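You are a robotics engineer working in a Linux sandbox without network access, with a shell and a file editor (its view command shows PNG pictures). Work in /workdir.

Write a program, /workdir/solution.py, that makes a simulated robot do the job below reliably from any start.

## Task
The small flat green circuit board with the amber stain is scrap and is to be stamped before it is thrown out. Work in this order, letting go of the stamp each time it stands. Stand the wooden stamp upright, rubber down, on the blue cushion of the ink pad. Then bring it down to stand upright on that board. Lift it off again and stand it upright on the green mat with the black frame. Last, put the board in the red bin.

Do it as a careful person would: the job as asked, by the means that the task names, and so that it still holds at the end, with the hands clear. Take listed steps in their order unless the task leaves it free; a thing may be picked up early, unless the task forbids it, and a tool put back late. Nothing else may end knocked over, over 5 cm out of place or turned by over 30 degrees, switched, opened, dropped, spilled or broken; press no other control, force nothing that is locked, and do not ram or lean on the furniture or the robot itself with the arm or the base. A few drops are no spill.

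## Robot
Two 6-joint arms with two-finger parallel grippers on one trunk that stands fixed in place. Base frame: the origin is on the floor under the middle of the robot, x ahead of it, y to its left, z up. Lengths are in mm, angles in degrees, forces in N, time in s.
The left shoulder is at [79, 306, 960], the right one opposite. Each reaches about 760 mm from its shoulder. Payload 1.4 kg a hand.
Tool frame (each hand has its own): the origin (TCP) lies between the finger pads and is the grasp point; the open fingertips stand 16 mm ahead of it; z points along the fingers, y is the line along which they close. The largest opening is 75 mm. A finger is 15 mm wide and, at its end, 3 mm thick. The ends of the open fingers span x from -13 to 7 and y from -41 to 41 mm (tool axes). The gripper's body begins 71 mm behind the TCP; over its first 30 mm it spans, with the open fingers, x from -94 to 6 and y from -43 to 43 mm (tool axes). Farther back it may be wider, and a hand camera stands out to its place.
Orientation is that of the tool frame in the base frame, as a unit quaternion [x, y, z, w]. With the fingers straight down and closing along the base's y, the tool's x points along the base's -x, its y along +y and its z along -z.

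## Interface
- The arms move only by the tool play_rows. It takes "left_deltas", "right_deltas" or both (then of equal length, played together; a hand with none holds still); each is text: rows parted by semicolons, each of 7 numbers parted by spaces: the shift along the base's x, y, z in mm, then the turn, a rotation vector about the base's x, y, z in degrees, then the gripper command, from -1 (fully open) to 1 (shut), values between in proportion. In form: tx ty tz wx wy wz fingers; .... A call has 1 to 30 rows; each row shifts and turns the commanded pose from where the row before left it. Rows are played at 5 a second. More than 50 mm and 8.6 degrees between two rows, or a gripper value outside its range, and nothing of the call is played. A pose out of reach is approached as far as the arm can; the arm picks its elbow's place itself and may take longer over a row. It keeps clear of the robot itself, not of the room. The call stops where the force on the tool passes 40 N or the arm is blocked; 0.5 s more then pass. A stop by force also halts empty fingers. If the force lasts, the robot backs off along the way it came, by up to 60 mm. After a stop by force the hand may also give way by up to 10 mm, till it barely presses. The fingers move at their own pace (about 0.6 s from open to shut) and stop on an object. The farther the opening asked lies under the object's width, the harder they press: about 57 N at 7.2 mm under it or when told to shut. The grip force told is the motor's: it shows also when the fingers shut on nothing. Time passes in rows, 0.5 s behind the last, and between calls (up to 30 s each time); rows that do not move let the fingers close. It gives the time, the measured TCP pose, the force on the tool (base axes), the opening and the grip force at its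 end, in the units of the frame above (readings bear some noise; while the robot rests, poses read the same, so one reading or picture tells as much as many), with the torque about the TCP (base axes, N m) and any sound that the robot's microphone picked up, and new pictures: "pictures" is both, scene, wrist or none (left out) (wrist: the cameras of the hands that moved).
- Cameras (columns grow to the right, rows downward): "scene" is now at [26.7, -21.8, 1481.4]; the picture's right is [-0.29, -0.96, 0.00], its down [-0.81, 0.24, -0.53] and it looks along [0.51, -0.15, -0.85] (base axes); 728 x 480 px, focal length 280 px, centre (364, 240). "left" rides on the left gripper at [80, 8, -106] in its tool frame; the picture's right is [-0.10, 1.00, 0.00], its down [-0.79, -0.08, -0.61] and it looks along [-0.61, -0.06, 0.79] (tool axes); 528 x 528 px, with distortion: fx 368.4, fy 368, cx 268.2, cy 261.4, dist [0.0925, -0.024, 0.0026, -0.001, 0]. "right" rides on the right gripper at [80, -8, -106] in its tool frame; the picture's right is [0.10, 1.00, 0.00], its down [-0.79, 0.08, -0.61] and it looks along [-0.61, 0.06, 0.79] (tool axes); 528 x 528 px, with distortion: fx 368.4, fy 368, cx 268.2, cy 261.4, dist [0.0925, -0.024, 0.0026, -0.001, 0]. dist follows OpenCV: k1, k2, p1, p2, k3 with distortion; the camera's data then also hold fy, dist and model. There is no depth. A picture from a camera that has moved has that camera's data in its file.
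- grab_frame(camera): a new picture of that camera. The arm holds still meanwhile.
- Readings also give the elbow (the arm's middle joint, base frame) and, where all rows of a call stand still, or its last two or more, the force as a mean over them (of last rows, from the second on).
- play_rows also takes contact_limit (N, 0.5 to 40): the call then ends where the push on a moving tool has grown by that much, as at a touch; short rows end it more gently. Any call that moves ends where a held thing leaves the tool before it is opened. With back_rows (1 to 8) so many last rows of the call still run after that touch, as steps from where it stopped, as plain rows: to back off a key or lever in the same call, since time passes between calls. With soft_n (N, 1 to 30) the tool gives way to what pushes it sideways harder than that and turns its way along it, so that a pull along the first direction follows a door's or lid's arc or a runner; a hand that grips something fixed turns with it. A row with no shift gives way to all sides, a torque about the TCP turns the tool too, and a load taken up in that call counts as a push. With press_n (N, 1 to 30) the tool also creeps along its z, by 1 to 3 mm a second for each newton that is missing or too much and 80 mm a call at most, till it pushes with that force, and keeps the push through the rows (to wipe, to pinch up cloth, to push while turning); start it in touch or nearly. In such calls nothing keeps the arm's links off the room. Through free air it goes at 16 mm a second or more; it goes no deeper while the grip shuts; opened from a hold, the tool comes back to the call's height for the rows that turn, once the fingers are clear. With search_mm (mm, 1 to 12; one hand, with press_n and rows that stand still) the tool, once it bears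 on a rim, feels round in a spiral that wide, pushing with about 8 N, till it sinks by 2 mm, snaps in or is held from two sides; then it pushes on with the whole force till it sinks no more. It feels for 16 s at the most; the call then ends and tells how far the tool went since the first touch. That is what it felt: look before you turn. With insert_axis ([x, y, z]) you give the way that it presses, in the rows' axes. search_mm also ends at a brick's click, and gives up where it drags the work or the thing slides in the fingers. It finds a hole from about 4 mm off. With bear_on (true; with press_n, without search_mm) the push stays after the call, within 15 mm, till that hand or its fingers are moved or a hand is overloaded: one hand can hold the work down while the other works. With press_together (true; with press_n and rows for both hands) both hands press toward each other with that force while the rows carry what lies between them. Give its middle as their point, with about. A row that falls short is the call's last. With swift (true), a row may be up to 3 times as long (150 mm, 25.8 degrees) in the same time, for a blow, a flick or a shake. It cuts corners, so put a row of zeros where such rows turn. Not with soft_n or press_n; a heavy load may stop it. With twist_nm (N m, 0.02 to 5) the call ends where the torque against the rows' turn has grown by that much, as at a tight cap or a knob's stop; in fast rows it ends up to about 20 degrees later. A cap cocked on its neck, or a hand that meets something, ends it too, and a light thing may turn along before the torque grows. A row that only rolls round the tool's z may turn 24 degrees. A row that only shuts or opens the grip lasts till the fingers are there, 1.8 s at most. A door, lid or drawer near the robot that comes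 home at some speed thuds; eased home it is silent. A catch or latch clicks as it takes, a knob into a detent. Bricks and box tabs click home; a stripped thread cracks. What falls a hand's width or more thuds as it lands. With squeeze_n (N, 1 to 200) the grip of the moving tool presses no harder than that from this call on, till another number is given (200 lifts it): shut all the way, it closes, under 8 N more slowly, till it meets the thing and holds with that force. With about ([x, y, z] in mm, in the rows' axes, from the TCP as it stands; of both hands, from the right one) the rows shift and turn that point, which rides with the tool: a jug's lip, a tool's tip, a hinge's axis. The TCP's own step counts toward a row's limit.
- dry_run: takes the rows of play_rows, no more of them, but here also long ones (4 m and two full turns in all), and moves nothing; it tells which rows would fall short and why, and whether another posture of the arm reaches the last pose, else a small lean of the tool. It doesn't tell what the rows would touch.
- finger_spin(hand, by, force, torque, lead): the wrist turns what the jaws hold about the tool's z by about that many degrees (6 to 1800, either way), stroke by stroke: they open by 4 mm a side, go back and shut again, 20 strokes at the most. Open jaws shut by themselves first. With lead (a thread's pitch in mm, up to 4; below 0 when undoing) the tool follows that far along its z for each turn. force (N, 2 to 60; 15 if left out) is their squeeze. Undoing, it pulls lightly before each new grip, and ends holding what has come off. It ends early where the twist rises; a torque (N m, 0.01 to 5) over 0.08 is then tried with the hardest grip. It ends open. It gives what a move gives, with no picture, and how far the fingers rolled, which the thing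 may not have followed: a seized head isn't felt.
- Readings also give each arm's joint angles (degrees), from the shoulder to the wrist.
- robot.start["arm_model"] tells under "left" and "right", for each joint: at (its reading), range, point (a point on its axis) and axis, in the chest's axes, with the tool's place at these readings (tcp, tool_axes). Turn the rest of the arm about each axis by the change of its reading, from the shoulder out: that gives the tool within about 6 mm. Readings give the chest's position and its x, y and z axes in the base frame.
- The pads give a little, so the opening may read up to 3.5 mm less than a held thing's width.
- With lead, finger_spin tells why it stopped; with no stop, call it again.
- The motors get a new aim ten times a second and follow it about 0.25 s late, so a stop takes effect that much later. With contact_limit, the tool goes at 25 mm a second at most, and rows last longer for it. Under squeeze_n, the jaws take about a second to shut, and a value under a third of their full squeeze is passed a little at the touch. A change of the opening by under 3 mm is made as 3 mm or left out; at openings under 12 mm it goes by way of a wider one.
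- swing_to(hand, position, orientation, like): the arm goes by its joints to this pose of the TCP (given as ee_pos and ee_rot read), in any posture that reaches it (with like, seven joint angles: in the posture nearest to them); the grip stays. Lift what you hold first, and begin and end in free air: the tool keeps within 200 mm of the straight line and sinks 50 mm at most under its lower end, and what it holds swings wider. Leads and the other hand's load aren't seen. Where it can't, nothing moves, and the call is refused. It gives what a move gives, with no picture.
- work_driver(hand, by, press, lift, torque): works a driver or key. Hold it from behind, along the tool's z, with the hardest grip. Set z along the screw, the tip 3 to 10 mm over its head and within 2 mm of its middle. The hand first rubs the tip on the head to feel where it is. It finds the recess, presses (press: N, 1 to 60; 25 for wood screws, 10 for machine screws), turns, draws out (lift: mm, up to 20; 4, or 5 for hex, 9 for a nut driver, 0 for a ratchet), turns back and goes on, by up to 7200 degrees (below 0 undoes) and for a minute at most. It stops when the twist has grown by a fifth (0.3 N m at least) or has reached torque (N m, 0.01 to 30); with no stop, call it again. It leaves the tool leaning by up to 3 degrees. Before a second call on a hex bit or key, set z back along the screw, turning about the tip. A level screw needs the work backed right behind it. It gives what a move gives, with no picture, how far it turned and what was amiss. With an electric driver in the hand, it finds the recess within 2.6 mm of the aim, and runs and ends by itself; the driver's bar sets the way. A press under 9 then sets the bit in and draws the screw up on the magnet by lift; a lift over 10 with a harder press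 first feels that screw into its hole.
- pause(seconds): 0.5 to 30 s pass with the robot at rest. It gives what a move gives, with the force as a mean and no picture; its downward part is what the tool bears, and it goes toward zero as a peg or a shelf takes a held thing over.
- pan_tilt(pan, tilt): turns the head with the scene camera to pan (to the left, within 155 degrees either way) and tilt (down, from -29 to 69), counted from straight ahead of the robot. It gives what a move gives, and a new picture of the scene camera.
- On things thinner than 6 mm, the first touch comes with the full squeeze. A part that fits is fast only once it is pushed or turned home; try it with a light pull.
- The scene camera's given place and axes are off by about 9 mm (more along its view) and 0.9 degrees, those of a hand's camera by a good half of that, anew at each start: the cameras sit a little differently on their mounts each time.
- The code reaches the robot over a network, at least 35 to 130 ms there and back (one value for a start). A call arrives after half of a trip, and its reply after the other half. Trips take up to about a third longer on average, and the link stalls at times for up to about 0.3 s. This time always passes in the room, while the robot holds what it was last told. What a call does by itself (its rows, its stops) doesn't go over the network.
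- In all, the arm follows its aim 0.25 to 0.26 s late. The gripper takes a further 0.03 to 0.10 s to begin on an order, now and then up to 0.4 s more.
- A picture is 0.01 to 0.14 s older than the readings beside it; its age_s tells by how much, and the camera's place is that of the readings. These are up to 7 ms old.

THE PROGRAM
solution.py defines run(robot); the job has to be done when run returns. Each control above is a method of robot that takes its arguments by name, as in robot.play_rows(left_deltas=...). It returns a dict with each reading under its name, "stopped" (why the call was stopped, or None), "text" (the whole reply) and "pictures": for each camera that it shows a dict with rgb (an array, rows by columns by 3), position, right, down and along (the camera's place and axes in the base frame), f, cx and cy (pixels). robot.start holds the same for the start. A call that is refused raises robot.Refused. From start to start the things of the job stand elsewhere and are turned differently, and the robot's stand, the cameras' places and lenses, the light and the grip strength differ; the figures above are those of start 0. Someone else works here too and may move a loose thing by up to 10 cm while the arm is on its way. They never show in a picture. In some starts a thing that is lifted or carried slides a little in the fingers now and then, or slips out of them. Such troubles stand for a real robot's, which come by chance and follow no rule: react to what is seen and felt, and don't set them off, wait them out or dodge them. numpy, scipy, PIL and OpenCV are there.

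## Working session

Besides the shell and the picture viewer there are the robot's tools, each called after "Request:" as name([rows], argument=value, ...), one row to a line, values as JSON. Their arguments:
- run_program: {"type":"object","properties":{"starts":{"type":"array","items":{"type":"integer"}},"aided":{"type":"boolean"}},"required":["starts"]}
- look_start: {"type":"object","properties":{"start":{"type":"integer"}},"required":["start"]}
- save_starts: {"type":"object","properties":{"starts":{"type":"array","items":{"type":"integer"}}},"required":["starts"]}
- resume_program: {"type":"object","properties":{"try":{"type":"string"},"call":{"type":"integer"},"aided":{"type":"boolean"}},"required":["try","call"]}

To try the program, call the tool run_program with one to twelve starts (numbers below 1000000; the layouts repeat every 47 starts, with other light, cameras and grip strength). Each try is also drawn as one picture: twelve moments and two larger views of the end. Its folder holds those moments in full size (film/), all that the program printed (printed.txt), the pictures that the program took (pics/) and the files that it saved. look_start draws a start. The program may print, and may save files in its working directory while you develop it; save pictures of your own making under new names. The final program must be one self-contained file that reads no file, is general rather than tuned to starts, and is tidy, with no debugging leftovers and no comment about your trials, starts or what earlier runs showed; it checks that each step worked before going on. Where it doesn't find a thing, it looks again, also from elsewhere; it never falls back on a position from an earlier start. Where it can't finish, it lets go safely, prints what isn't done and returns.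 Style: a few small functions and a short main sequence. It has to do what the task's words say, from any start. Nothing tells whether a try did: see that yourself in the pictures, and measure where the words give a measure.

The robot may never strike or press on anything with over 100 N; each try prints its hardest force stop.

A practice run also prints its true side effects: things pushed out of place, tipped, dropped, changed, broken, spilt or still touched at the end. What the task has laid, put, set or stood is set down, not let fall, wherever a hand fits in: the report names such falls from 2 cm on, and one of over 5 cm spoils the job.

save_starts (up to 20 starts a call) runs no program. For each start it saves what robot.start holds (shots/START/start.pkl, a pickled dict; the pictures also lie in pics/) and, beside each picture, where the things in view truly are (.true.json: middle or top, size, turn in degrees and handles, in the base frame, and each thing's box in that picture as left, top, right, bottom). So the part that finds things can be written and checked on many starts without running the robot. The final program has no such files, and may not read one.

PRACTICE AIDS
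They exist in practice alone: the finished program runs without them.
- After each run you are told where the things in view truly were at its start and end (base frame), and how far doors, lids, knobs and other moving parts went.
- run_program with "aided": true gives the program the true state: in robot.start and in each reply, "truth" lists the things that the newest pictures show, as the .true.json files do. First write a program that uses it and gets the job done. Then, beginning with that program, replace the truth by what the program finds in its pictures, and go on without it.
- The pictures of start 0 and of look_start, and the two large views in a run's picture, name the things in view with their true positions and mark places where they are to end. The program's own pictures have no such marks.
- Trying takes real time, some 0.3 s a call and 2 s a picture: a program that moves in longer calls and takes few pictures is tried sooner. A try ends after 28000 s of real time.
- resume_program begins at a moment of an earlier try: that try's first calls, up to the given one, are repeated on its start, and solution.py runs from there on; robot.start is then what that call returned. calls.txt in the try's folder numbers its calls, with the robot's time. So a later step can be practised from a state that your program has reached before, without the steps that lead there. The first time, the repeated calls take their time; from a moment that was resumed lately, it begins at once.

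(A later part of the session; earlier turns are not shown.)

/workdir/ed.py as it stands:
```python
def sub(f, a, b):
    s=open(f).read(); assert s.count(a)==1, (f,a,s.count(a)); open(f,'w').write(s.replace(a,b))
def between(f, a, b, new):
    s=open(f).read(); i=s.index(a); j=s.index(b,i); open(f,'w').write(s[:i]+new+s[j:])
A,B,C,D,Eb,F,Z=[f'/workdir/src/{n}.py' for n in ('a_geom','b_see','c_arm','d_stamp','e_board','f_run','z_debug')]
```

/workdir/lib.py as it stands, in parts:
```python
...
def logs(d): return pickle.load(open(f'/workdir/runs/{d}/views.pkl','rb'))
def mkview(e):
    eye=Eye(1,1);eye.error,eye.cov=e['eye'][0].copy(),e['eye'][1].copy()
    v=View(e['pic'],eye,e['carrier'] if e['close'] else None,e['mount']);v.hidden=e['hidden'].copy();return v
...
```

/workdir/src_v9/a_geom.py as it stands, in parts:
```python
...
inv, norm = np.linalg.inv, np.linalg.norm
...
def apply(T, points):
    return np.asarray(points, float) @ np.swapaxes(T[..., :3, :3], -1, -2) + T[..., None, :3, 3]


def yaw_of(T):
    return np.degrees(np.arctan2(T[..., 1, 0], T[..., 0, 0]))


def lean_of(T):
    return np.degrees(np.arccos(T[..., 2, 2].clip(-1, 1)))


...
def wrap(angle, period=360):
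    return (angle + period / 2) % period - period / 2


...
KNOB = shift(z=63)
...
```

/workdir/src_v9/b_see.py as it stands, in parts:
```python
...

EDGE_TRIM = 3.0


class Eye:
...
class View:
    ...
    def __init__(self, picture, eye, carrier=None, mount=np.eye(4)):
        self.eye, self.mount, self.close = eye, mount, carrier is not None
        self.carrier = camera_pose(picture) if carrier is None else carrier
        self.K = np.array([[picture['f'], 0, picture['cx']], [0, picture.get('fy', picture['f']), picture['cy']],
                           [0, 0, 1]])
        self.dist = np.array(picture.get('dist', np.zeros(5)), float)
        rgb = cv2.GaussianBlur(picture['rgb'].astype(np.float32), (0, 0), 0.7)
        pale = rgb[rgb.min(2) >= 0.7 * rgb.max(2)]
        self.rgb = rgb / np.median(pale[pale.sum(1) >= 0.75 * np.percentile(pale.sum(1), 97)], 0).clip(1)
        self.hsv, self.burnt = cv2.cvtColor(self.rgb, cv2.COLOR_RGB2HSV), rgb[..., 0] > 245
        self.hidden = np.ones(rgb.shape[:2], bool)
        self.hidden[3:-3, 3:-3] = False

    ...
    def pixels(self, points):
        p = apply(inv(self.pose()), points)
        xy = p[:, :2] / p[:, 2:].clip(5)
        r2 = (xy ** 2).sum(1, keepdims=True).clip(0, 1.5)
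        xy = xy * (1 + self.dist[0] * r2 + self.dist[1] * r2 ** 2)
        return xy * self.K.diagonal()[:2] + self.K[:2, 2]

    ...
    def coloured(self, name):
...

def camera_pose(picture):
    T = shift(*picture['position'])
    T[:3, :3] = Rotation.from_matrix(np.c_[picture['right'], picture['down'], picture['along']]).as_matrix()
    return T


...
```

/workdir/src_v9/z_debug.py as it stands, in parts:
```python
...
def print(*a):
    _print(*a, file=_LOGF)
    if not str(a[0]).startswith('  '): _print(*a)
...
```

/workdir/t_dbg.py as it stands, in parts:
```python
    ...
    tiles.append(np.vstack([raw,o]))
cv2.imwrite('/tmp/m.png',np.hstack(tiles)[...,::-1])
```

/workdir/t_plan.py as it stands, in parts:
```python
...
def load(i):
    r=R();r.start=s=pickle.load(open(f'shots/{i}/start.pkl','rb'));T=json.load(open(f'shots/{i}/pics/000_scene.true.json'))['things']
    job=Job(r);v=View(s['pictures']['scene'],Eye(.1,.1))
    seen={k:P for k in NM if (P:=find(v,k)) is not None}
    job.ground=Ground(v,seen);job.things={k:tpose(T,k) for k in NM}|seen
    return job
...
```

```bash
cd /workdir; cat lib.py t_find.py t_band2.py; cat src/z_debug.py | head -70
```

```text
import sys,pickle,json,time,glob
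exec(''.join(open(f'/workdir/src/{f}.py').read() for f in ('a_geom','b_see','c_arm','d_stamp','e_board')))
np.set_printoptions(precision=1,suppress=True,linewidth=200)
def logs(d): return pickle.load(open(f'/workdir/runs/{d}/views.pkl','rb'))
def mkview(e):
    eye=Eye(1,1);eye.error,eye.cov=e['eye'][0].copy(),e['eye'][1].copy()
    v=View(e['pic'],eye,e['carrier'] if e['close'] else None,e['mount']);v.hidden=e['hidden'].copy();return v
def tpose(t,k):
    return shift(*t.get('top',t.get('centre'))[:2],t['foot_top_z'][0] if k=='stamp' else BENCH)@turn(z=t['yaw'])@shift(x=-3.5*(k=='bin'))
def overlay(v,name,T=None,rays=None):
    im=(v.rgb.clip(0,1.27)*200).astype(np.uint8)[...,::-1].copy()
    for m,c in ((v.hidden,(0,255,255)),(v.coloured(name),(255,0,255)),(None if T is None else v.draw(SHAPES[name],T),(255,0,0))):
        if m is not None: cv2.drawContours(im,cv2.findContours(m.astype(np.uint8),cv2.RETR_LIST,1)[0],-1,c,1)
    if rays is not None:
        for u in v.pixels(apply(v.pose(),np.c_[rays,np.ones(len(rays))]*100)): cv2.circle(im,tuple(u.round().astype(int)),1,(0,0,255),-1)
    return im
from lib import *
import lib
_o=overlap;ov=[]
def overlap(*a):
    r=_o(*a);ov.append(r);return r
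ds=sorted(glob.glob('runs/03[5689]*')+glob.glob('runs/040*')+glob.glob('runs/032_start38'))[int(sys.argv[1])::2];n=0;t0=time.time()
for d in ds:
    try:L=logs(d[5:])
    except Exception: continue
    last={}
    for e in L:
        if e['kind']!='find':continue
        k=e['name'];t=e['truth'][k]
        key=(k,e['close'] and e['n'],str(t),str(e['truth']['stamp']) if k in('board','mat','cushion') else '',e['T'] is None and e['n'])
        if key in last: continue
        last[key]=1;n+=1
        T=find(mkview(e),k,*e['args'])
        def c(T):
            if T is None: return None
            p=apply(T,[[3.5*(k=='bin'),0,39*(k=='stamp')]])[0]
            return np.r_[p[:2]-t.get('top',t.get('centre'))[:2],wrap(yaw_of(T)-t['yaw'],360 if k=='bin' else 180),lean_of(T)]
        if (T is None)!=(e['T'] is None) or T is not None and abs(c(T)-c(e['T'])).max()>1.5: print(d[5:],e['n'],k,'hand' if e['close'] else 'head','old',c(e['T']),'new',c(T),flush=True)
print(n,time.time()-t0)
from lib import *
R=[]
for d in sorted(glob.glob('runs/03[56]*'))[int(sys.argv[1])::2]:
    try: L=logs(d[5:])
    except Exception: continue
    for e in L:
        if e['kind']=='track':
            v=mkview(e);T=track(v,e['name'],*e['args'])
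            if T is None or e['T'] is None: print(d,e['n'],e['name'],'old',e['T'] is not None,'new',T is not None and T[:3,3]);continue
            s=step(e['T'],T);t=e['truth'][e['name']]
            R.append(abs(s))
            if norm(s[:3])>.1:
                c=lambda T:np.r_[apply(T,[[0,0,39*(e['name']=='stamp')]])[0]-t.get('centre',t.get('top')),wrap(yaw_of(T)-t['yaw'],180),lean_of(T)]
                print(d[5:],e['n'],e['name'],e['close'],e['args'][1][0],'guess',c(e['args'][0]),'old',c(e['T']),'new',c(T),t['tilt'])
print(len(R),np.percentile(R,(50,90),axis=0))


# ======================================================================== DEBUG TAIL
import sys, pickle, traceback, time, os
np.set_printoptions(precision=1, suppress=True, linewidth=220)
NM = {'mat': 'cleaning jig', 'board': 'freshly soldered board', 'cushion': 'ink pad', 'bin': 'red reject bin', 'stamp': 'rubber stamp'}
DBG = {'truth': {}, 'n': 0, 'views': [], 'log': []}
_vi = View.__init__
def _vinit(s, picture, *a):
    _vi(s, picture, *a); s.pic = picture
View.__init__ = _vinit
_LOGF = open('log.txt', 'w', buffering=1)
_print = print
def print(*a):
    _print(*a, file=_LOGF)
    if not str(a[0]).startswith('  '): _print(*a)
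def _tr(name):
    t = DBG['truth'].get(NM[name] + ('_top' if name == 'cushion' else ''))
    return t
class _Spy:
    def __init__(s, r):
        s.r, s.start, s.Refused = r, r.start, r.Refused
    def __getattr__(s, k):
        def call(**kw):
            r = getattr(s.r, k)(**kw); DBG['n'] += 1; DBG['t'] = r.get('t', DBG.get('t'))
            for t in r.get('truth') or []: DBG['truth'][t['name'] + ('_top' if 'top' in t else '')] = t
            ex = [x for x in r['text'].split('\n') if not x.startswith(('left_', 'right_', 'chest', 'head', 't:', 'truth', 'left joints', 'right joints', 'stopped in'))]
            if k != 'grab_frame' and (ex or r['stopped']) and ex != ['every row is in reach']: print('  #', DBG['n'], k, r['stopped'], ' | '.join(ex)[:260])
            if k == 'play_rows':
                n = next(iter(kw))[:-7]; T = shift(*r[n + '_ee_pos']); T[:3, :3] = Rotation.from_quat(r[n + '_ee_rot']).as_matrix()
                print('   >', DBG['n'], sys._getframe(2).f_code.co_name, sys._getframe(3).f_code.co_name, sys._getframe(4).f_code.co_name, T[:3, 3], 'lag', step(sys._getframe(1).f_locals['commands'][-1], T), 'F', np.array(r[n + '_force']), 'w', r[n + '_grip_width'])
                f = sys._getframe(1); names = []
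                while f: names.append(f.f_code.co_name); f = f.f_back
                if 'let_go' in names and _tr('stamp'): print('   *', [(_tr(k)['centre'], _tr(k)['yaw'], _tr(k)['tilt']) for k in ('board', 'stamp') if _tr(k)])
                if ('seat_board' in names and 'approach' not in names or 'scoop_board' in names) and _tr('board'): print('   *', [(_tr(k)['centre'], _tr(k)['yaw'], _tr(k)['tilt'], _tr(k)['foot_top_z']) for k in ('board', 'bin') if _tr(k)])
            return r
        return call
def _wrap(fn, kind):
    def f(view, name, *a, **k):
        DBG['ov'] = 0; e0 = (view.eye.error.copy(), view.eye.cov.copy())
        T = fn(view, name, *a, **k); t = _tr(name)
        DBG['views'].append((DBG['n'], kind, name, view.rgb.clip(0, 1.27).__mul__(200).astype(np.uint8), view.hidden.copy(), view.coloured(name), None if T is None else view.draw(SHAPES[name], T)))
        DBG['log'].append(dict(n=DBG['n'], kind=kind, name=name, args=a, pic=view.pic, carrier=view.carrier, mount=view.mount, close=view.close, hidden=view.hidden.copy(), eye=e0, T=T, truth={k: _tr(k) for k in NM}))
        if view.close or T is None or kind == 'track' or name == 'stamp':
            s = '' if T is None else f"{T[:3, 3]} yaw {yaw_of(T):.0f} lean {lean_of(T):.1f}"
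            if T is not None and t:
                c = apply(T, [[3.5 * (name == 'bin'), 0, 39 * (name == 'stamp')]])[0]
                s += f" err {c[:2] - t.get('top', t.get('centre'))[:2]} {wrap(yaw_of(T) - t['yaw'], 360 if name == 'bin' else 180):.0f} true z {t.get('foot_top_z', [0])[0]} tilt {t.get('tilt')}"
            print(f"  {DBG['n']} {kind} {name} {'hand' if view.close else 'head'} ov {DBG['ov']:.2f} {s}", view.eye.error if view.close and name != 'stamp' else '')
        return T
    return f
find, track = _wrap(find, 'find'), _wrap(track, 'track')
def _pose(k):
    t = _tr(k); return shift(*t.get('top', t.get('centre'))[:2], BENCH) @ turn(z=t['yaw'])
_ov = overlap
def overlap(*a):
    DBG['ov'] = _ov(*a); return DBG['ov']
_cs = stands_on
def stands_on(job, name):
    r = _cs(job, name)
    print('  stands', name, 'spare', spare(name, inv(job.things[name]) @ job.things['stamp']).round(1))
    if _tr(name) and _tr('stamp'): print('  TRUE', name, 'spare', spare(name, inv(_pose(name)) @ _pose('stamp')).round(), 'tilt', _tr('stamp')['tilt'])
    return r
_td = Arm.touch_down
def touch_down(s, goal, *a):
    h = _td(s, goal, *a); print('  goal', sys._getframe(1).f_code.co_name, goal[:3, 3], 'touched at', h); return h
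Arm.touch_down = touch_down
_ps = plan_stamp
def plan_stamp(job, name):
    arm, grip = _ps(job, name); print('  plan', name, arm.name, 'tilt', round(180 - lean_of(grip)), round((inv(grip) @ KNOB)[2, 3])); return arm, grip
```

```bash
cd /workdir; cat > t_mkburn.py <<'EOF'
from lib import *
rng=np.random.default_rng(0);S=[]
for d in sorted(glob.glob('runs/03[568]*')+glob.glob('runs/040*')):
    try:L=logs(d[5:])
    except Exception: continue
    seen=set()
    for e in L:
        if e['T'] is None: continue
        k=e['name'];key=(e['kind'],k,e['close'],e['close'] and e['n'],None if e['close'] else str(e['truth']['stamp']['centre']))
        if key in seen: continue
        seen.add(key)
        keep=1 if (k=='stamp' and not e['close'] and e['kind']=='find') else .22
        if rng.random()<keep: S.append({**e,'run':d[5:]})
print(len(S));pickle.dump(S[0::2],open('burn0.pkl','wb'));pickle.dump(S[1::2],open('burn1.pkl','wb'))
EOF
python t_mkburn.py; ls -la burn*.pkl
cat > t_burn.py <<'EOF'
from lib import *
from collections import Counter
def burnt(e,level):
    rgb=e['pic']['rgb'].astype(np.float32);pale=rgb[rgb.min(2)>=.7*rgb.max(2)]
    w=np.median(pale[pale.sum(1)>=.75*np.percentile(pale.sum(1),97)],0).mean()
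    return {**e,'pic':{**e['pic'],'rgb':(rgb*(level/min(w,255) if level else 1)).clip(0,255).astype(np.uint8)}}
if __name__=='__main__':
    N,Bad=Counter(),Counter();level=int(sys.argv[2]);only=sys.argv[3:] 
    for i,e in enumerate(pickle.load(open(f'burn{sys.argv[1]}.pkl','rb'))):
        key=(e['kind'],e['name'],'hand' if e['close'] else 'head')
        if only and not set(only)<=set(key): continue
        N[key]+=1
        T=(find if e['kind']=='find' else track)(mkview(burnt(e,level)),e['name'],*e['args'])
        p=KNOB if e['name']=='stamp' else np.eye(4)
        s=None if T is None else np.r_[(T@p-e['T']@p)[:3,3],wrap(yaw_of(T)-yaw_of(e['T']),180),lean_of(T)-lean_of(e['T'])]
        lim=(5 if e['close'] else 12)
        if s is None or norm(s[:3])>lim or abs(s[3:]).max()>10: Bad[key+('none' if s is None else 'off',)]+=1;print(sys.argv[1],i,e['run'],e['n'],key,s,flush=True)
    for k in sorted(N): print('SUM',k,N[k],Bad[k+('none',)],Bad[k+('off',)])
EOF
cat > t_burn.sh <<'EOF'
export OMP_NUM_THREADS=1 OPENBLAS_NUM_THREADS=1
python t_burn.py 0 $@ > /tmp/s0.txt 2>&1 & python t_burn.py 1 $@ > /tmp/s1.txt 2>&1; wait
cat /tmp/s0.txt /tmp/s1.txt | grep SUM | awk '{k=$2$3$4;n[k]+=$5;a[k]+=$6;b[k]+=$7}END{for(k in n)print k,n[k],"none",a[k],"off",b[k]}' | sort; grep -h Error /tmp/s[01].txt
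EOF
time sh t_burn.sh 300
```

```text
541
-rw-r--r-- 1 agent agent 314999586 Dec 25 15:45 burn0.pkl
-rw-r--r-- 1 agent agent 314728994 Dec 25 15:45 burn1.pkl
('find','bin','hand') 21 none 0 off 0
('find','bin','head') 35 none 0 off 4
('find','board','hand') 66 none 1 off 0
('find','board','head') 28 none 0 off 0
('find','cushion','hand') 18 none 0 off 0
('find','cushion','head') 37 none 1 off 0
('find','mat','head') 30 none 4 off 1
('find','stamp','head') 136 none 11 off 0
('track','bin','hand') 5 none 0 off 0
('track','board','hand') 10 none 0 off 0
('track','board','head') 7 none 1 off 0
('track','cushion','hand') 6 none 0 off 0
('track','stamp','hand') 110 none 0 off 3
('track','stamp','head') 32 none 7 off 0
real	7m5.818s
user	12m54.644s
sys	0m6.091s
```

```bash
cd /workdir; cat > t_burnshow.py <<'EOF'
from t_burn import *
import ast,re
level=int(sys.argv[1]);tiles=[]
for h in (0,1):
    S=pickle.load(open(f'burn{h}.pkl','rb'))
    for l in open(f'/tmp/s{h}.txt'):
        if l.startswith('SUM') or not all(a in l for a in sys.argv[2:]): continue
        i=int(l.split()[1]);e=burnt(S[i],level);v=mkview(e);k=e['name']
        u,w=v.pixels(apply(e['T'],[(0,0,35*(k=='stamp'))]))[0].astype(int);r=(36 if k=='stamp' else 72)*(4 if e['close'] else 1)
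        c=lambda im,ip:cv2.resize(np.pad(im,((400,400),(400,400))+((0,0),)*(im.ndim-2))[w+400-r:w+400+r,u+400-r:u+400+r],(216,216),interpolation=ip)
        im=c(e['pic']['rgb'],cv2.INTER_NEAREST)
        cv2.drawContours(im,cv2.findContours(c(v.coloured(k).astype(np.uint8),cv2.INTER_NEAREST),cv2.RETR_LIST,1)[0],-1,(255,0,255),1)
        cv2.putText(im,f"{h}/{i} {e['run'][9:]} {e['kind']} {k}",(2,12),0,.42,(255,0,0),1);cv2.putText(im,'None' if 'None' in l else 'off',(2,210),0,.42,(255,0,0),1);tiles.append(im)
while len(tiles)%7: tiles.append(tiles[0]*0)
cv2.imwrite('/tmp/m.png',np.vstack([np.hstack(tiles[k:k+7]) for k in range(0,len(tiles),7)])[...,::-1])
EOF
python t_burnshow.py 300; grep -hv SUM /tmp/s[01].txt | grep -v None; cp /tmp/s0.txt /tmp/base0.txt; cp /tmp/s1.txt /tmp/base1.txt
```

```text
0 172 038_start121 53 ('find', 'bin', 'head') [  1.  -13.1   0.2   0.8  -0. ]
0 175 038_start121 127 ('find', 'bin', 'head') [  1.  -13.1   0.2   0.8  -0. ]
0 216 040_start130 135 ('find', 'mat', 'head') [ 41.2 -29.2  -0.2  89.9   0.1]
1 21 035_start104 44 ('track', 'stamp', 'hand') [ 4.4 -4.5 -0.6 -2.1 -1. ]
1 41 035_start106 131 ('find', 'bin', 'head') [14.9 -9.2  0.2  0.8  0. ]
1 173 038_start121 86 ('find', 'bin', 'head') [  1.  -13.2   0.2   1.   -0. ]
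1 183 038_start122 60 ('track', 'stamp', 'hand') [ 7.2  8.7 -1.4  2.9  2.2]
1 248 040_start134 92 ('track', 'stamp', 'hand') [ 9.2 -7.6 -0.4  1.   5.5]
```

View /tmp/m.png

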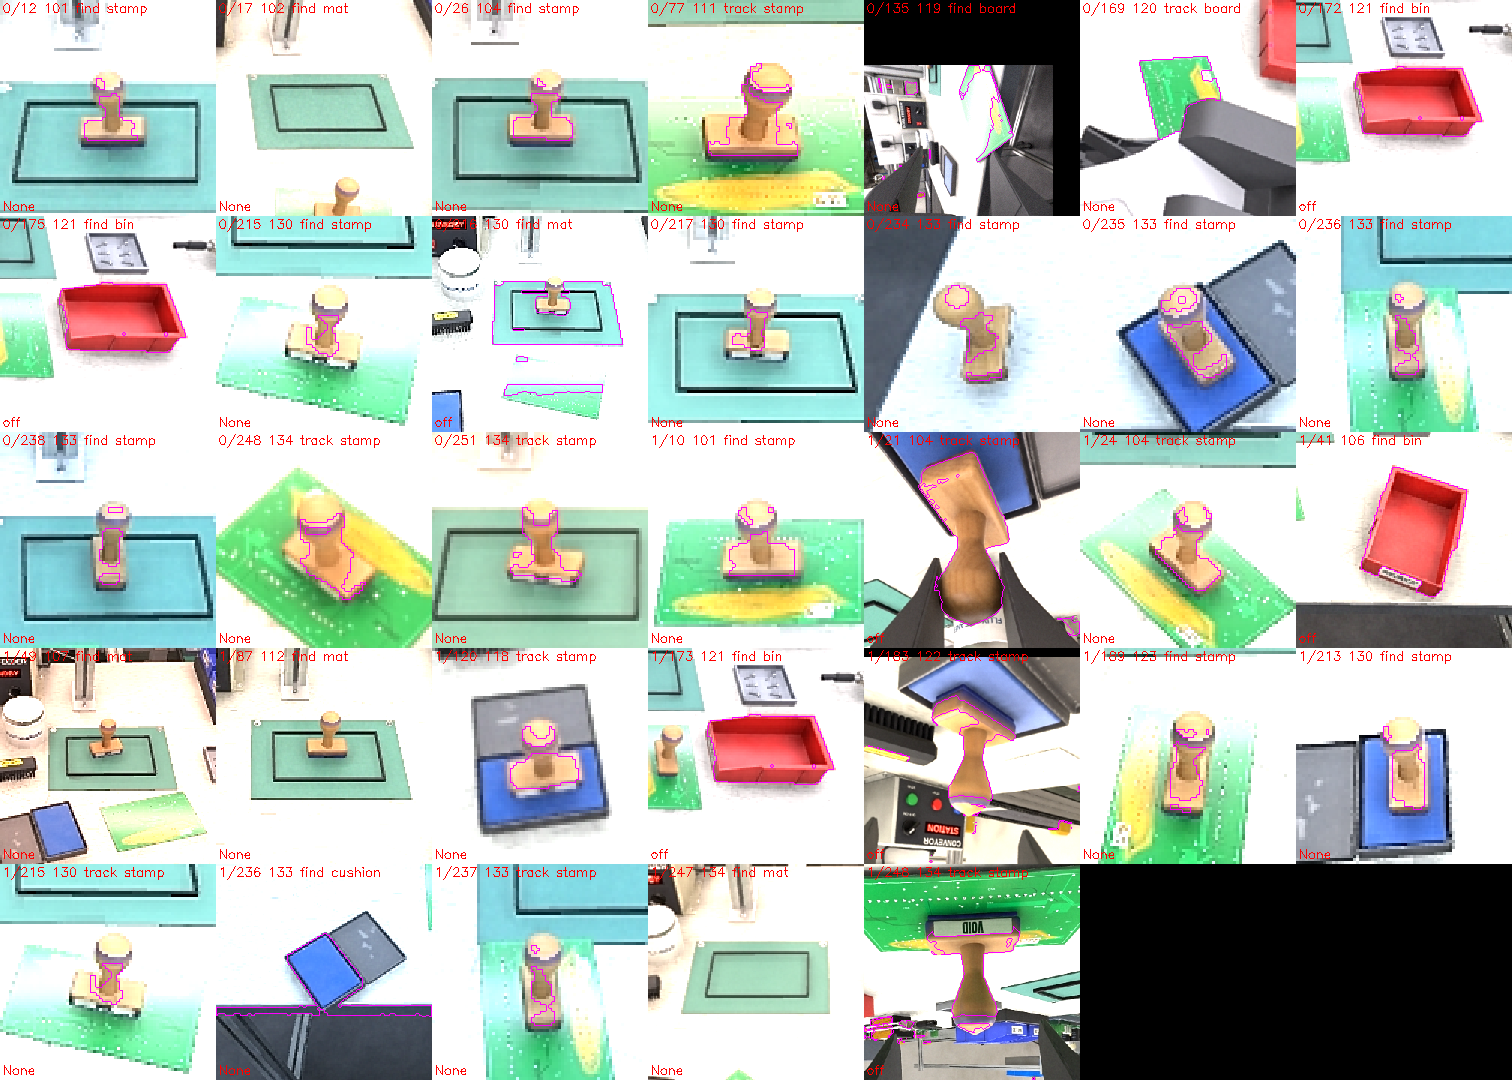

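```bash
cd /workdir; cat > t_wb.py <<'EOF'
from t_burn import *
np.set_printoptions(precision=1)
def white(p,frac=.75,q=97):
    pale=p[p.min(-1)>=.7*p.max(-1)]
    return np.median(pale[pale.sum(1)>=frac*np.percentile(pale.sum(1),q)],0).clip(1)
def ch(w): return 100*np.log(w[[0,2]]/w[1])
S=pickle.load(open('burn0.pkl','rb'));R={}
seen=set()
for e in S:
    key=(e['run'],e['close'] and e['n'])
    if key in seen: continue
    seen.add(key)
    o=cv2.GaussianBlur(e['pic']['rgb'].astype(np.float32),(0,0),.7);w0=white(o)
    if w0.max()>243: continue
    for level in (0,245,270,300):
        rgb=cv2.GaussianBlur(burnt(e,level)['pic']['rgb'].astype(np.float32),(0,0),.7)
        ok=~binary_dilation(rgb.max(2)>245,iterations=2);p=rgb[ok]
        pale=p[(p.min(1)>=.6*p.max(1))&(p.max(1)>40)]
        E={'now':white(rgb),'unclipped':white(p),'half':white(p,.5),'grey':np.median(pale/pale[:,1:2],0)}
        for k,w in E.items(): R.setdefault((e['close'],level,k),[]).append(ch(w)-ch(w0))
        R.setdefault((e['close'],-1,'true'),[]).append(ch(w0))
for k in sorted(R): a=np.array(R[k]);print(k,len(a),'mean',a.mean(0),'sd',a.std(0),'max',abs(a).max(0))
EOF
python t_wb.py
```

```text
(False, -1, 'true') 112 mean [ 2.1 -3.2] sd [2.9 3.4] max [ 9.4 11. ]
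(False, 0, 'grey') 28 mean [0.  3.6] sd [0.4 0.7] max [1.  5.3]
(False, 0, 'half') 28 mean [-0.1  0.6] sd [0.2 0.6] max [0.6 2.4]
(False, 0, 'now') 28 mean [0. 0.] sd [0. 0.] max [0. 0.]
(False, 0, 'unclipped') 28 mean [ 0. -0.] sd [0.1 0.1] max [0.4 0.5]
(False, 245, 'grey') 28 mean [0.1 4.7] sd [0.7 0.7] max [1.9 6.2]
(False, 245, 'half') 28 mean [-1.5  0.9] sd [1.5 0.7] max [5.8 1.8]
(False, 245, 'now') 28 mean [-0.6  0.1] sd [1.2 0.1] max [4.7 0.3]
(False, 245, 'unclipped') 28 mean [-0.1  1.3] sd [0.4 0.6] max [1.4 2.5]
(False, 270, 'grey') 28 mean [0.1 5. ] sd [0.8 0.8] max [2.1 6.6]
(False, 270, 'half') 28 mean [-1.6  0.7] sd [1.6 1. ] max [7.5 3.6]
(False, 270, 'now') 28 mean [-2.1  2. ] sd [2.8 1.7] max [9.3 5. ]
(False, 270, 'unclipped') 28 mean [-0.8  0.8] sd [1.7 0.9] max [5.7 2.3]
(False, 300, 'grey') 28 mean [0.1 5.1] sd [0.9 0.8] max [2.3 6.8]
(False, 300, 'half') 28 mean [-1.3  2.1] sd [0.7 2.4] max [2.7 7.4]
(False, 300, 'now') 28 mean [-2.1  3.2] sd [2.9 3.3] max [ 9.4 10.6]
(False, 300, 'unclipped') 28 mean [-2.2  0.7] sd [2.5 0.7] max [10.9  2.4]
(True, -1, 'true') 440 mean [ 1.6 -2.9] sd [3.3 3. ] max [8.2 8.8]
(True, 0, 'grey') 110 mean [0.3 0.3] sd [0.6 1.4] max [2.9 5.6]
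(True, 0, 'half') 110 mean [-0.4 -0.4] sd [1.6 1. ] max [10.3  5.1]
(True, 0, 'now') 110 mean [0. 0.] sd [0. 0.] max [0. 0.]
(True, 0, 'unclipped') 110 mean [0. 0.] sd [0.2 0.2] max [1.1 1.8]
(True, 245, 'grey') 110 mean [0.3 1.3] sd [0.9 2.5] max [3.2 5.9]
(True, 245, 'half') 110 mean [-1.7 -0.6] sd [4.  1.9] max [19.8  8.3]
(True, 245, 'now') 110 mean [-0.3 -0. ] sd [0.7 0.4] max [3.5 1.9]
(True, 245, 'unclipped') 110 mean [-0.6 -0.6] sd [2.3 1.4] max [13.6  8. ]
(True, 270, 'grey') 110 mean [0.3 1.8] sd [1.1 2.9] max [3.7 6.6]
(True, 270, 'half') 110 mean [-3.3  0.1] sd [6. 3.] max [25.3 10. ]
(True, 270, 'now') 110 mean [-1.4  1.6] sd [3.  2.2] max [8.2 6. ]
(True, 270, 'unclipped') 110 mean [-2.1 -0.5] sd [5.  2.1] max [28.5  9.5]
(True, 300, 'grey') 110 mean [0.3 2. ] sd [1.2 3.1] max [4.1 6.7]
(True, 300, 'half') 110 mean [-2.   1.2] sd [4.6 2.7] max [22.   7.5]
(True, 300, 'now') 110 mean [-1.5  2.5] sd [3.2 2.9] max [8.2 8.8]
(True, 300, 'unclipped') 110 mean [-2.8  0.3] sd [5.8 2.7] max [26.2 10.1]
```

```bash
cd /workdir; python - <<'EOF'
from ed import *
sub(B,"""        pale = rgb[rgb.min(2) >= 0.7 * rgb.max(2)]
        self.rgb = rgb / np.median(pale[pale.sum(1) >= 0.75 * np.percentile(pale.sum(1), 97)], 0).clip(1)
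        self.hsv, self.burnt = cv2.cvtColor(self.rgb, cv2.COLOR_RGB2HSV), rgb[..., 0] > 245
""","""        self.rgb, self.burnt = balanced(rgb), rgb[..., 0] > BURNT
        self.hsv = cv2.cvtColor(self.rgb, cv2.COLOR_RGB2HSV)
""")
sub(B,"EDGE_TRIM = 3.0\n","EDGE_TRIM = 3.0\nBURNT = 245  # a channel above this is overexposed\n")
sub(B,"def camera_pose(picture):",'''def balanced(rgb):
    """The picture with the bench's colour as white. Where the bench is overexposed, the greys tell that colour."""
    pale = rgb[rgb.min(2) >= 0.7 * rgb.max(2)]
    white = np.median(pale[pale.sum(1) >= 0.75 * np.percentile(pale.sum(1), 97)], 0).clip(1)
    if white.max() <= BURNT:
        return rgb / white
    greys = pale[(pale.min(1) > 30) & (pale.max(1) < BURNT - 15)]
    tint = np.median(greys / greys[:, 1:2], 0) * np.float32((1, 1, 0.96))
    return np.where(rgb.min(2, keepdims=True) > BURNT - 10, rgb, rgb / tint * tint.mean()) / white.mean()


def camera_pose(picture):''')
EOF
time sh t_burn.sh 300 head; python t_burnshow.py 300
```

```text
('find','bin','head') 35 none 0 off 4
('find','board','head') 28 none 0 off 0
('find','cushion','head') 37 none 0 off 0
('find','mat','head') 30 none 0 off 1
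('find','stamp','head') 136 none 23 off 2
('track','board','head') 7 none 0 off 0
('track','stamp','head') 32 none 13 off 0
real	5m24.884s
user	9m42.350s
sys	0m3.133s
```

View /tmp/m.png

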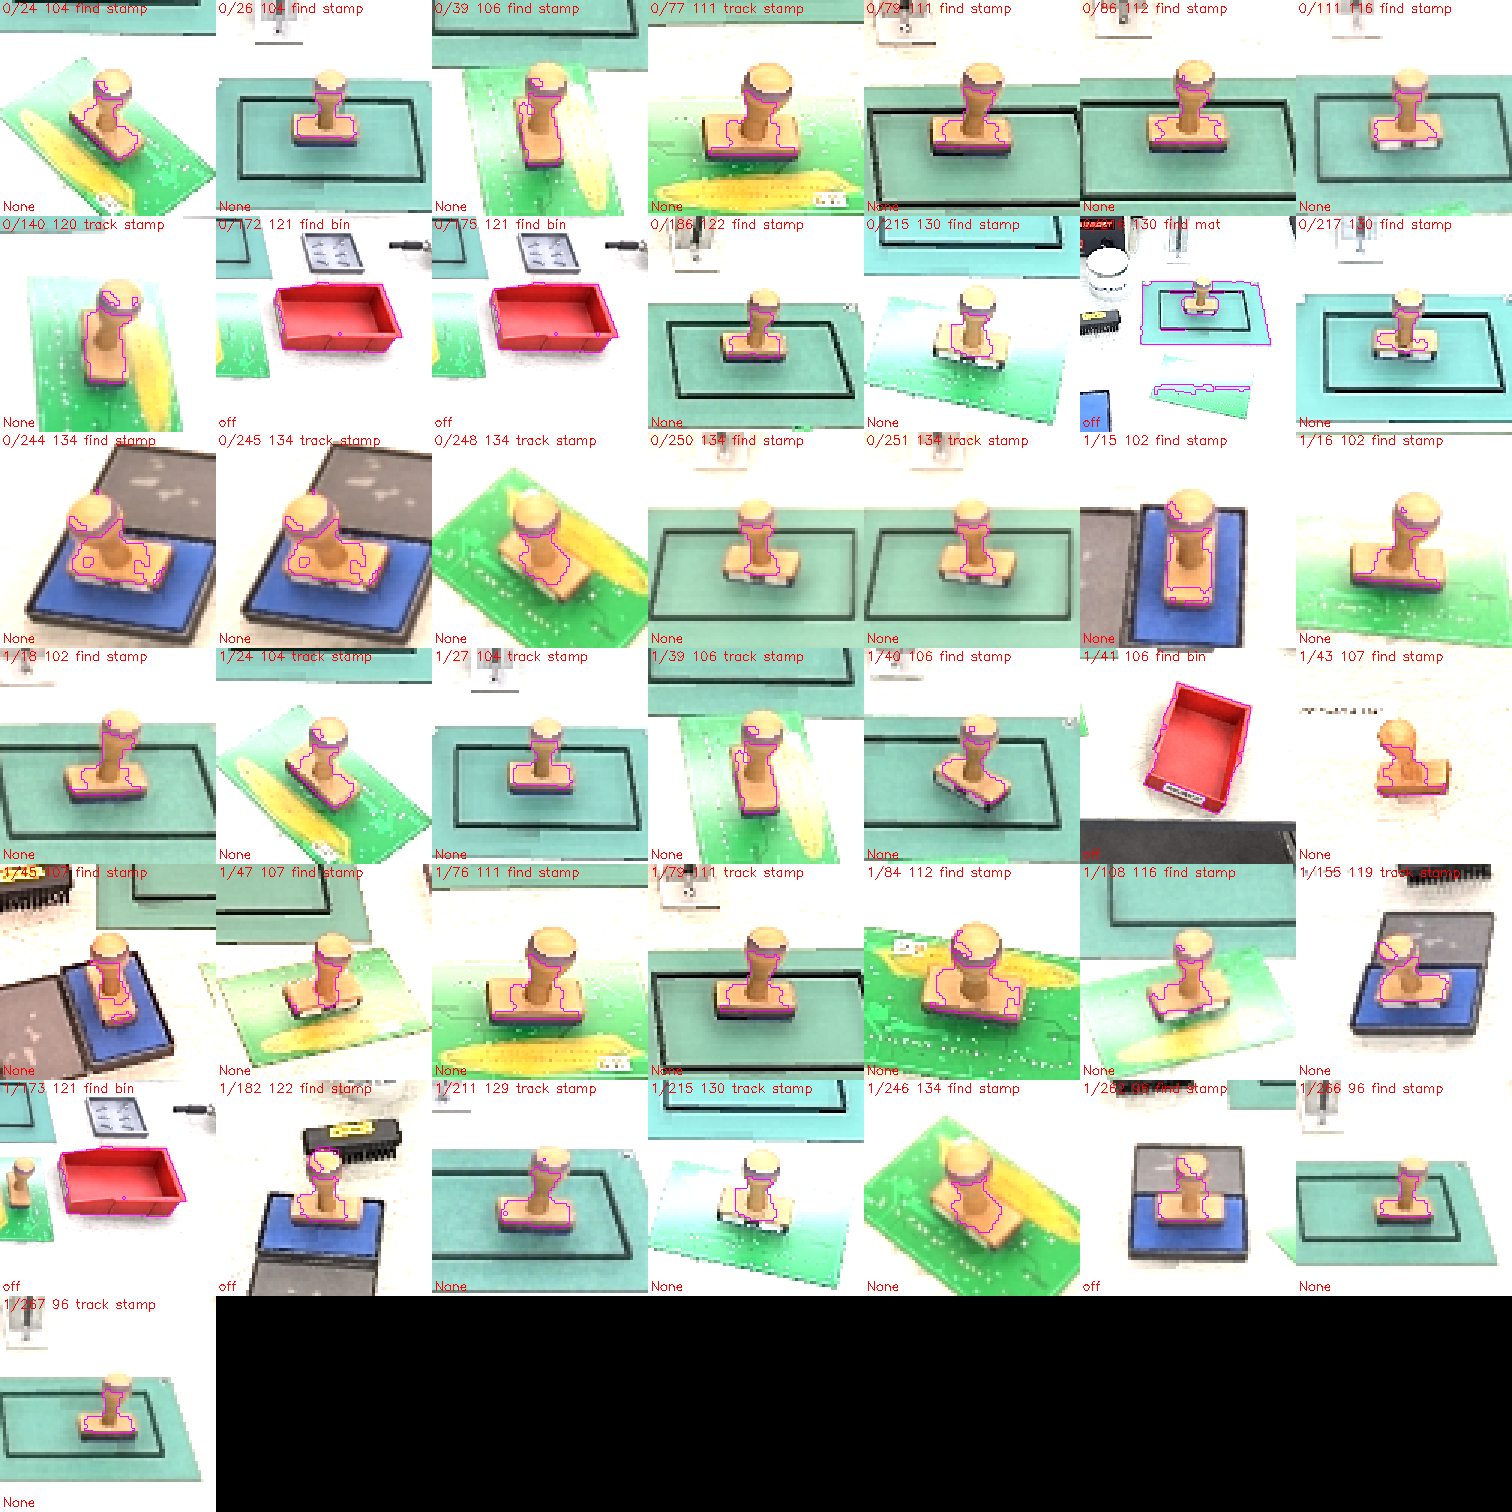

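```bash
cd /workdir && diff src_v9/b_see.py src/b_see.py; for f in a_geom c_arm d_stamp e_board f_run; do echo "== $f"; diff src_v9/$f.py src/$f.py | head -40; done; wc -l solution.py; md5sum solution.py; ls
```

```text
3a4
> BURNT = 245  # a channel above this is overexposed
31,33c32,33
<         pale = rgb[rgb.min(2) >= 0.7 * rgb.max(2)]
<         self.rgb = rgb / np.median(pale[pale.sum(1) >= 0.75 * np.percentile(pale.sum(1), 97)], 0).clip(1)
<         self.hsv, self.burnt = cv2.cvtColor(self.rgb, cv2.COLOR_RGB2HSV), rgb[..., 0] > 245
---
>         self.rgb, self.burnt = balanced(rgb), rgb[..., 0] > BURNT
>         self.hsv = cv2.cvtColor(self.rgb, cv2.COLOR_RGB2HSV)
71a72,82
> 
> 
> def balanced(rgb):
>     """The picture with the bench's colour as white. Where the bench is overexposed, the greys tell that colour."""
>     pale = rgb[rgb.min(2) >= 0.7 * rgb.max(2)]
>     white = np.median(pale[pale.sum(1) >= 0.75 * np.percentile(pale.sum(1), 97)], 0).clip(1)
>     if white.max() <= BURNT:
>         return rgb / white
>     greys = pale[(pale.min(1) > 30) & (pale.max(1) < BURNT - 15)]
>     tint = np.median(greys / greys[:, 1:2], 0) * np.float32((1, 1, 0.96))
>     return np.where(rgb.min(2, keepdims=True) > BURNT - 10, rgb, rgb / tint * tint.mean()) / white.mean()
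== a_geom
== c_arm
== d_stamp
== e_board
68c68,70
<     sweep = np.array([nudged(board, np.outer(step(board, goal), (0.3, 0.6, 1))) for goal in goals])
---
>     stops = shift(x=30 * (board[0, 3] > edge + FAR)) @ goals
>     sweep = np.array([[*nudged(board, np.outer(step(board, stop), (0.35, 0.7, 1))), goal]
>                       for stop, goal in zip(stops, goals)])
81c83
<     return None, goals[best]
---
>     return None, stops[best]
141,142c143
<         caution = 30 * (board[0, 3] > job.ground.edge + FAR)
<         job.things['board'] = slide_board(job, board, shift(x=caution) @ goal)
---
>         job.things['board'] = slide_board(job, board, goal)
== f_run
1248 solution.py
9114fe8b294be877d7b3a3c941322cf8  solution.py
build.sh
burn0.pkl
burn1.pkl
cal.py
col.py
e1.py
e2.py
e3.py
e4.py
e5.py
ed.py
ex0.py
kin0.py
lib.py
lie.pkl
mode_board.py
mont.py
pics
runs
shapefit.py
shots
sizefit.py
sizefit2.py
solution.py
src
src_v1
src_v2
src_v3
src_v4
src_v5
src_v6
src_v7
src_v8
src_v9
stampset.pkl
start0
t_ahead.py
t_band.py
t_band2.py
t_bin.py
t_body.py
t_body2.py
t_body3.py
t_body4.py
t_burn.py
t_burn.sh
t_burnshow.py
t_cap.py
t_check.py
t_crop.py
t_crop2.py
t_dbg.py
t_dec.py
t_far.py
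t_find.py
t_ground.py
t_hand.py
t_head.py
t_hue.py
t_ih2.py
t_ih2.sh
t_inhand.py
t_joint.py
t_lie.py
t_lie2.py
t_lie3.py
t_m.py
t_mat.py
t_mkburn.py
t_mkset.py
t_plan.py
t_plan2.py
t_plan3.py
t_push.py
t_q.py
t_rel.py
t_rel2.py
t_replay.py
t_scene.py
t_scene2.py
t_seat.py
t_shape.py
t_show.sh
t_slide2.py
t_slide3.py
t_slides.py
t_stamp.py
t_succ.py
t_sum.py
t_sumrel.sh
t_tip.py
t_tmp.py
t_tmp2.py
t_track.py
t_true.py
t_wb.py
tab.py
v
```

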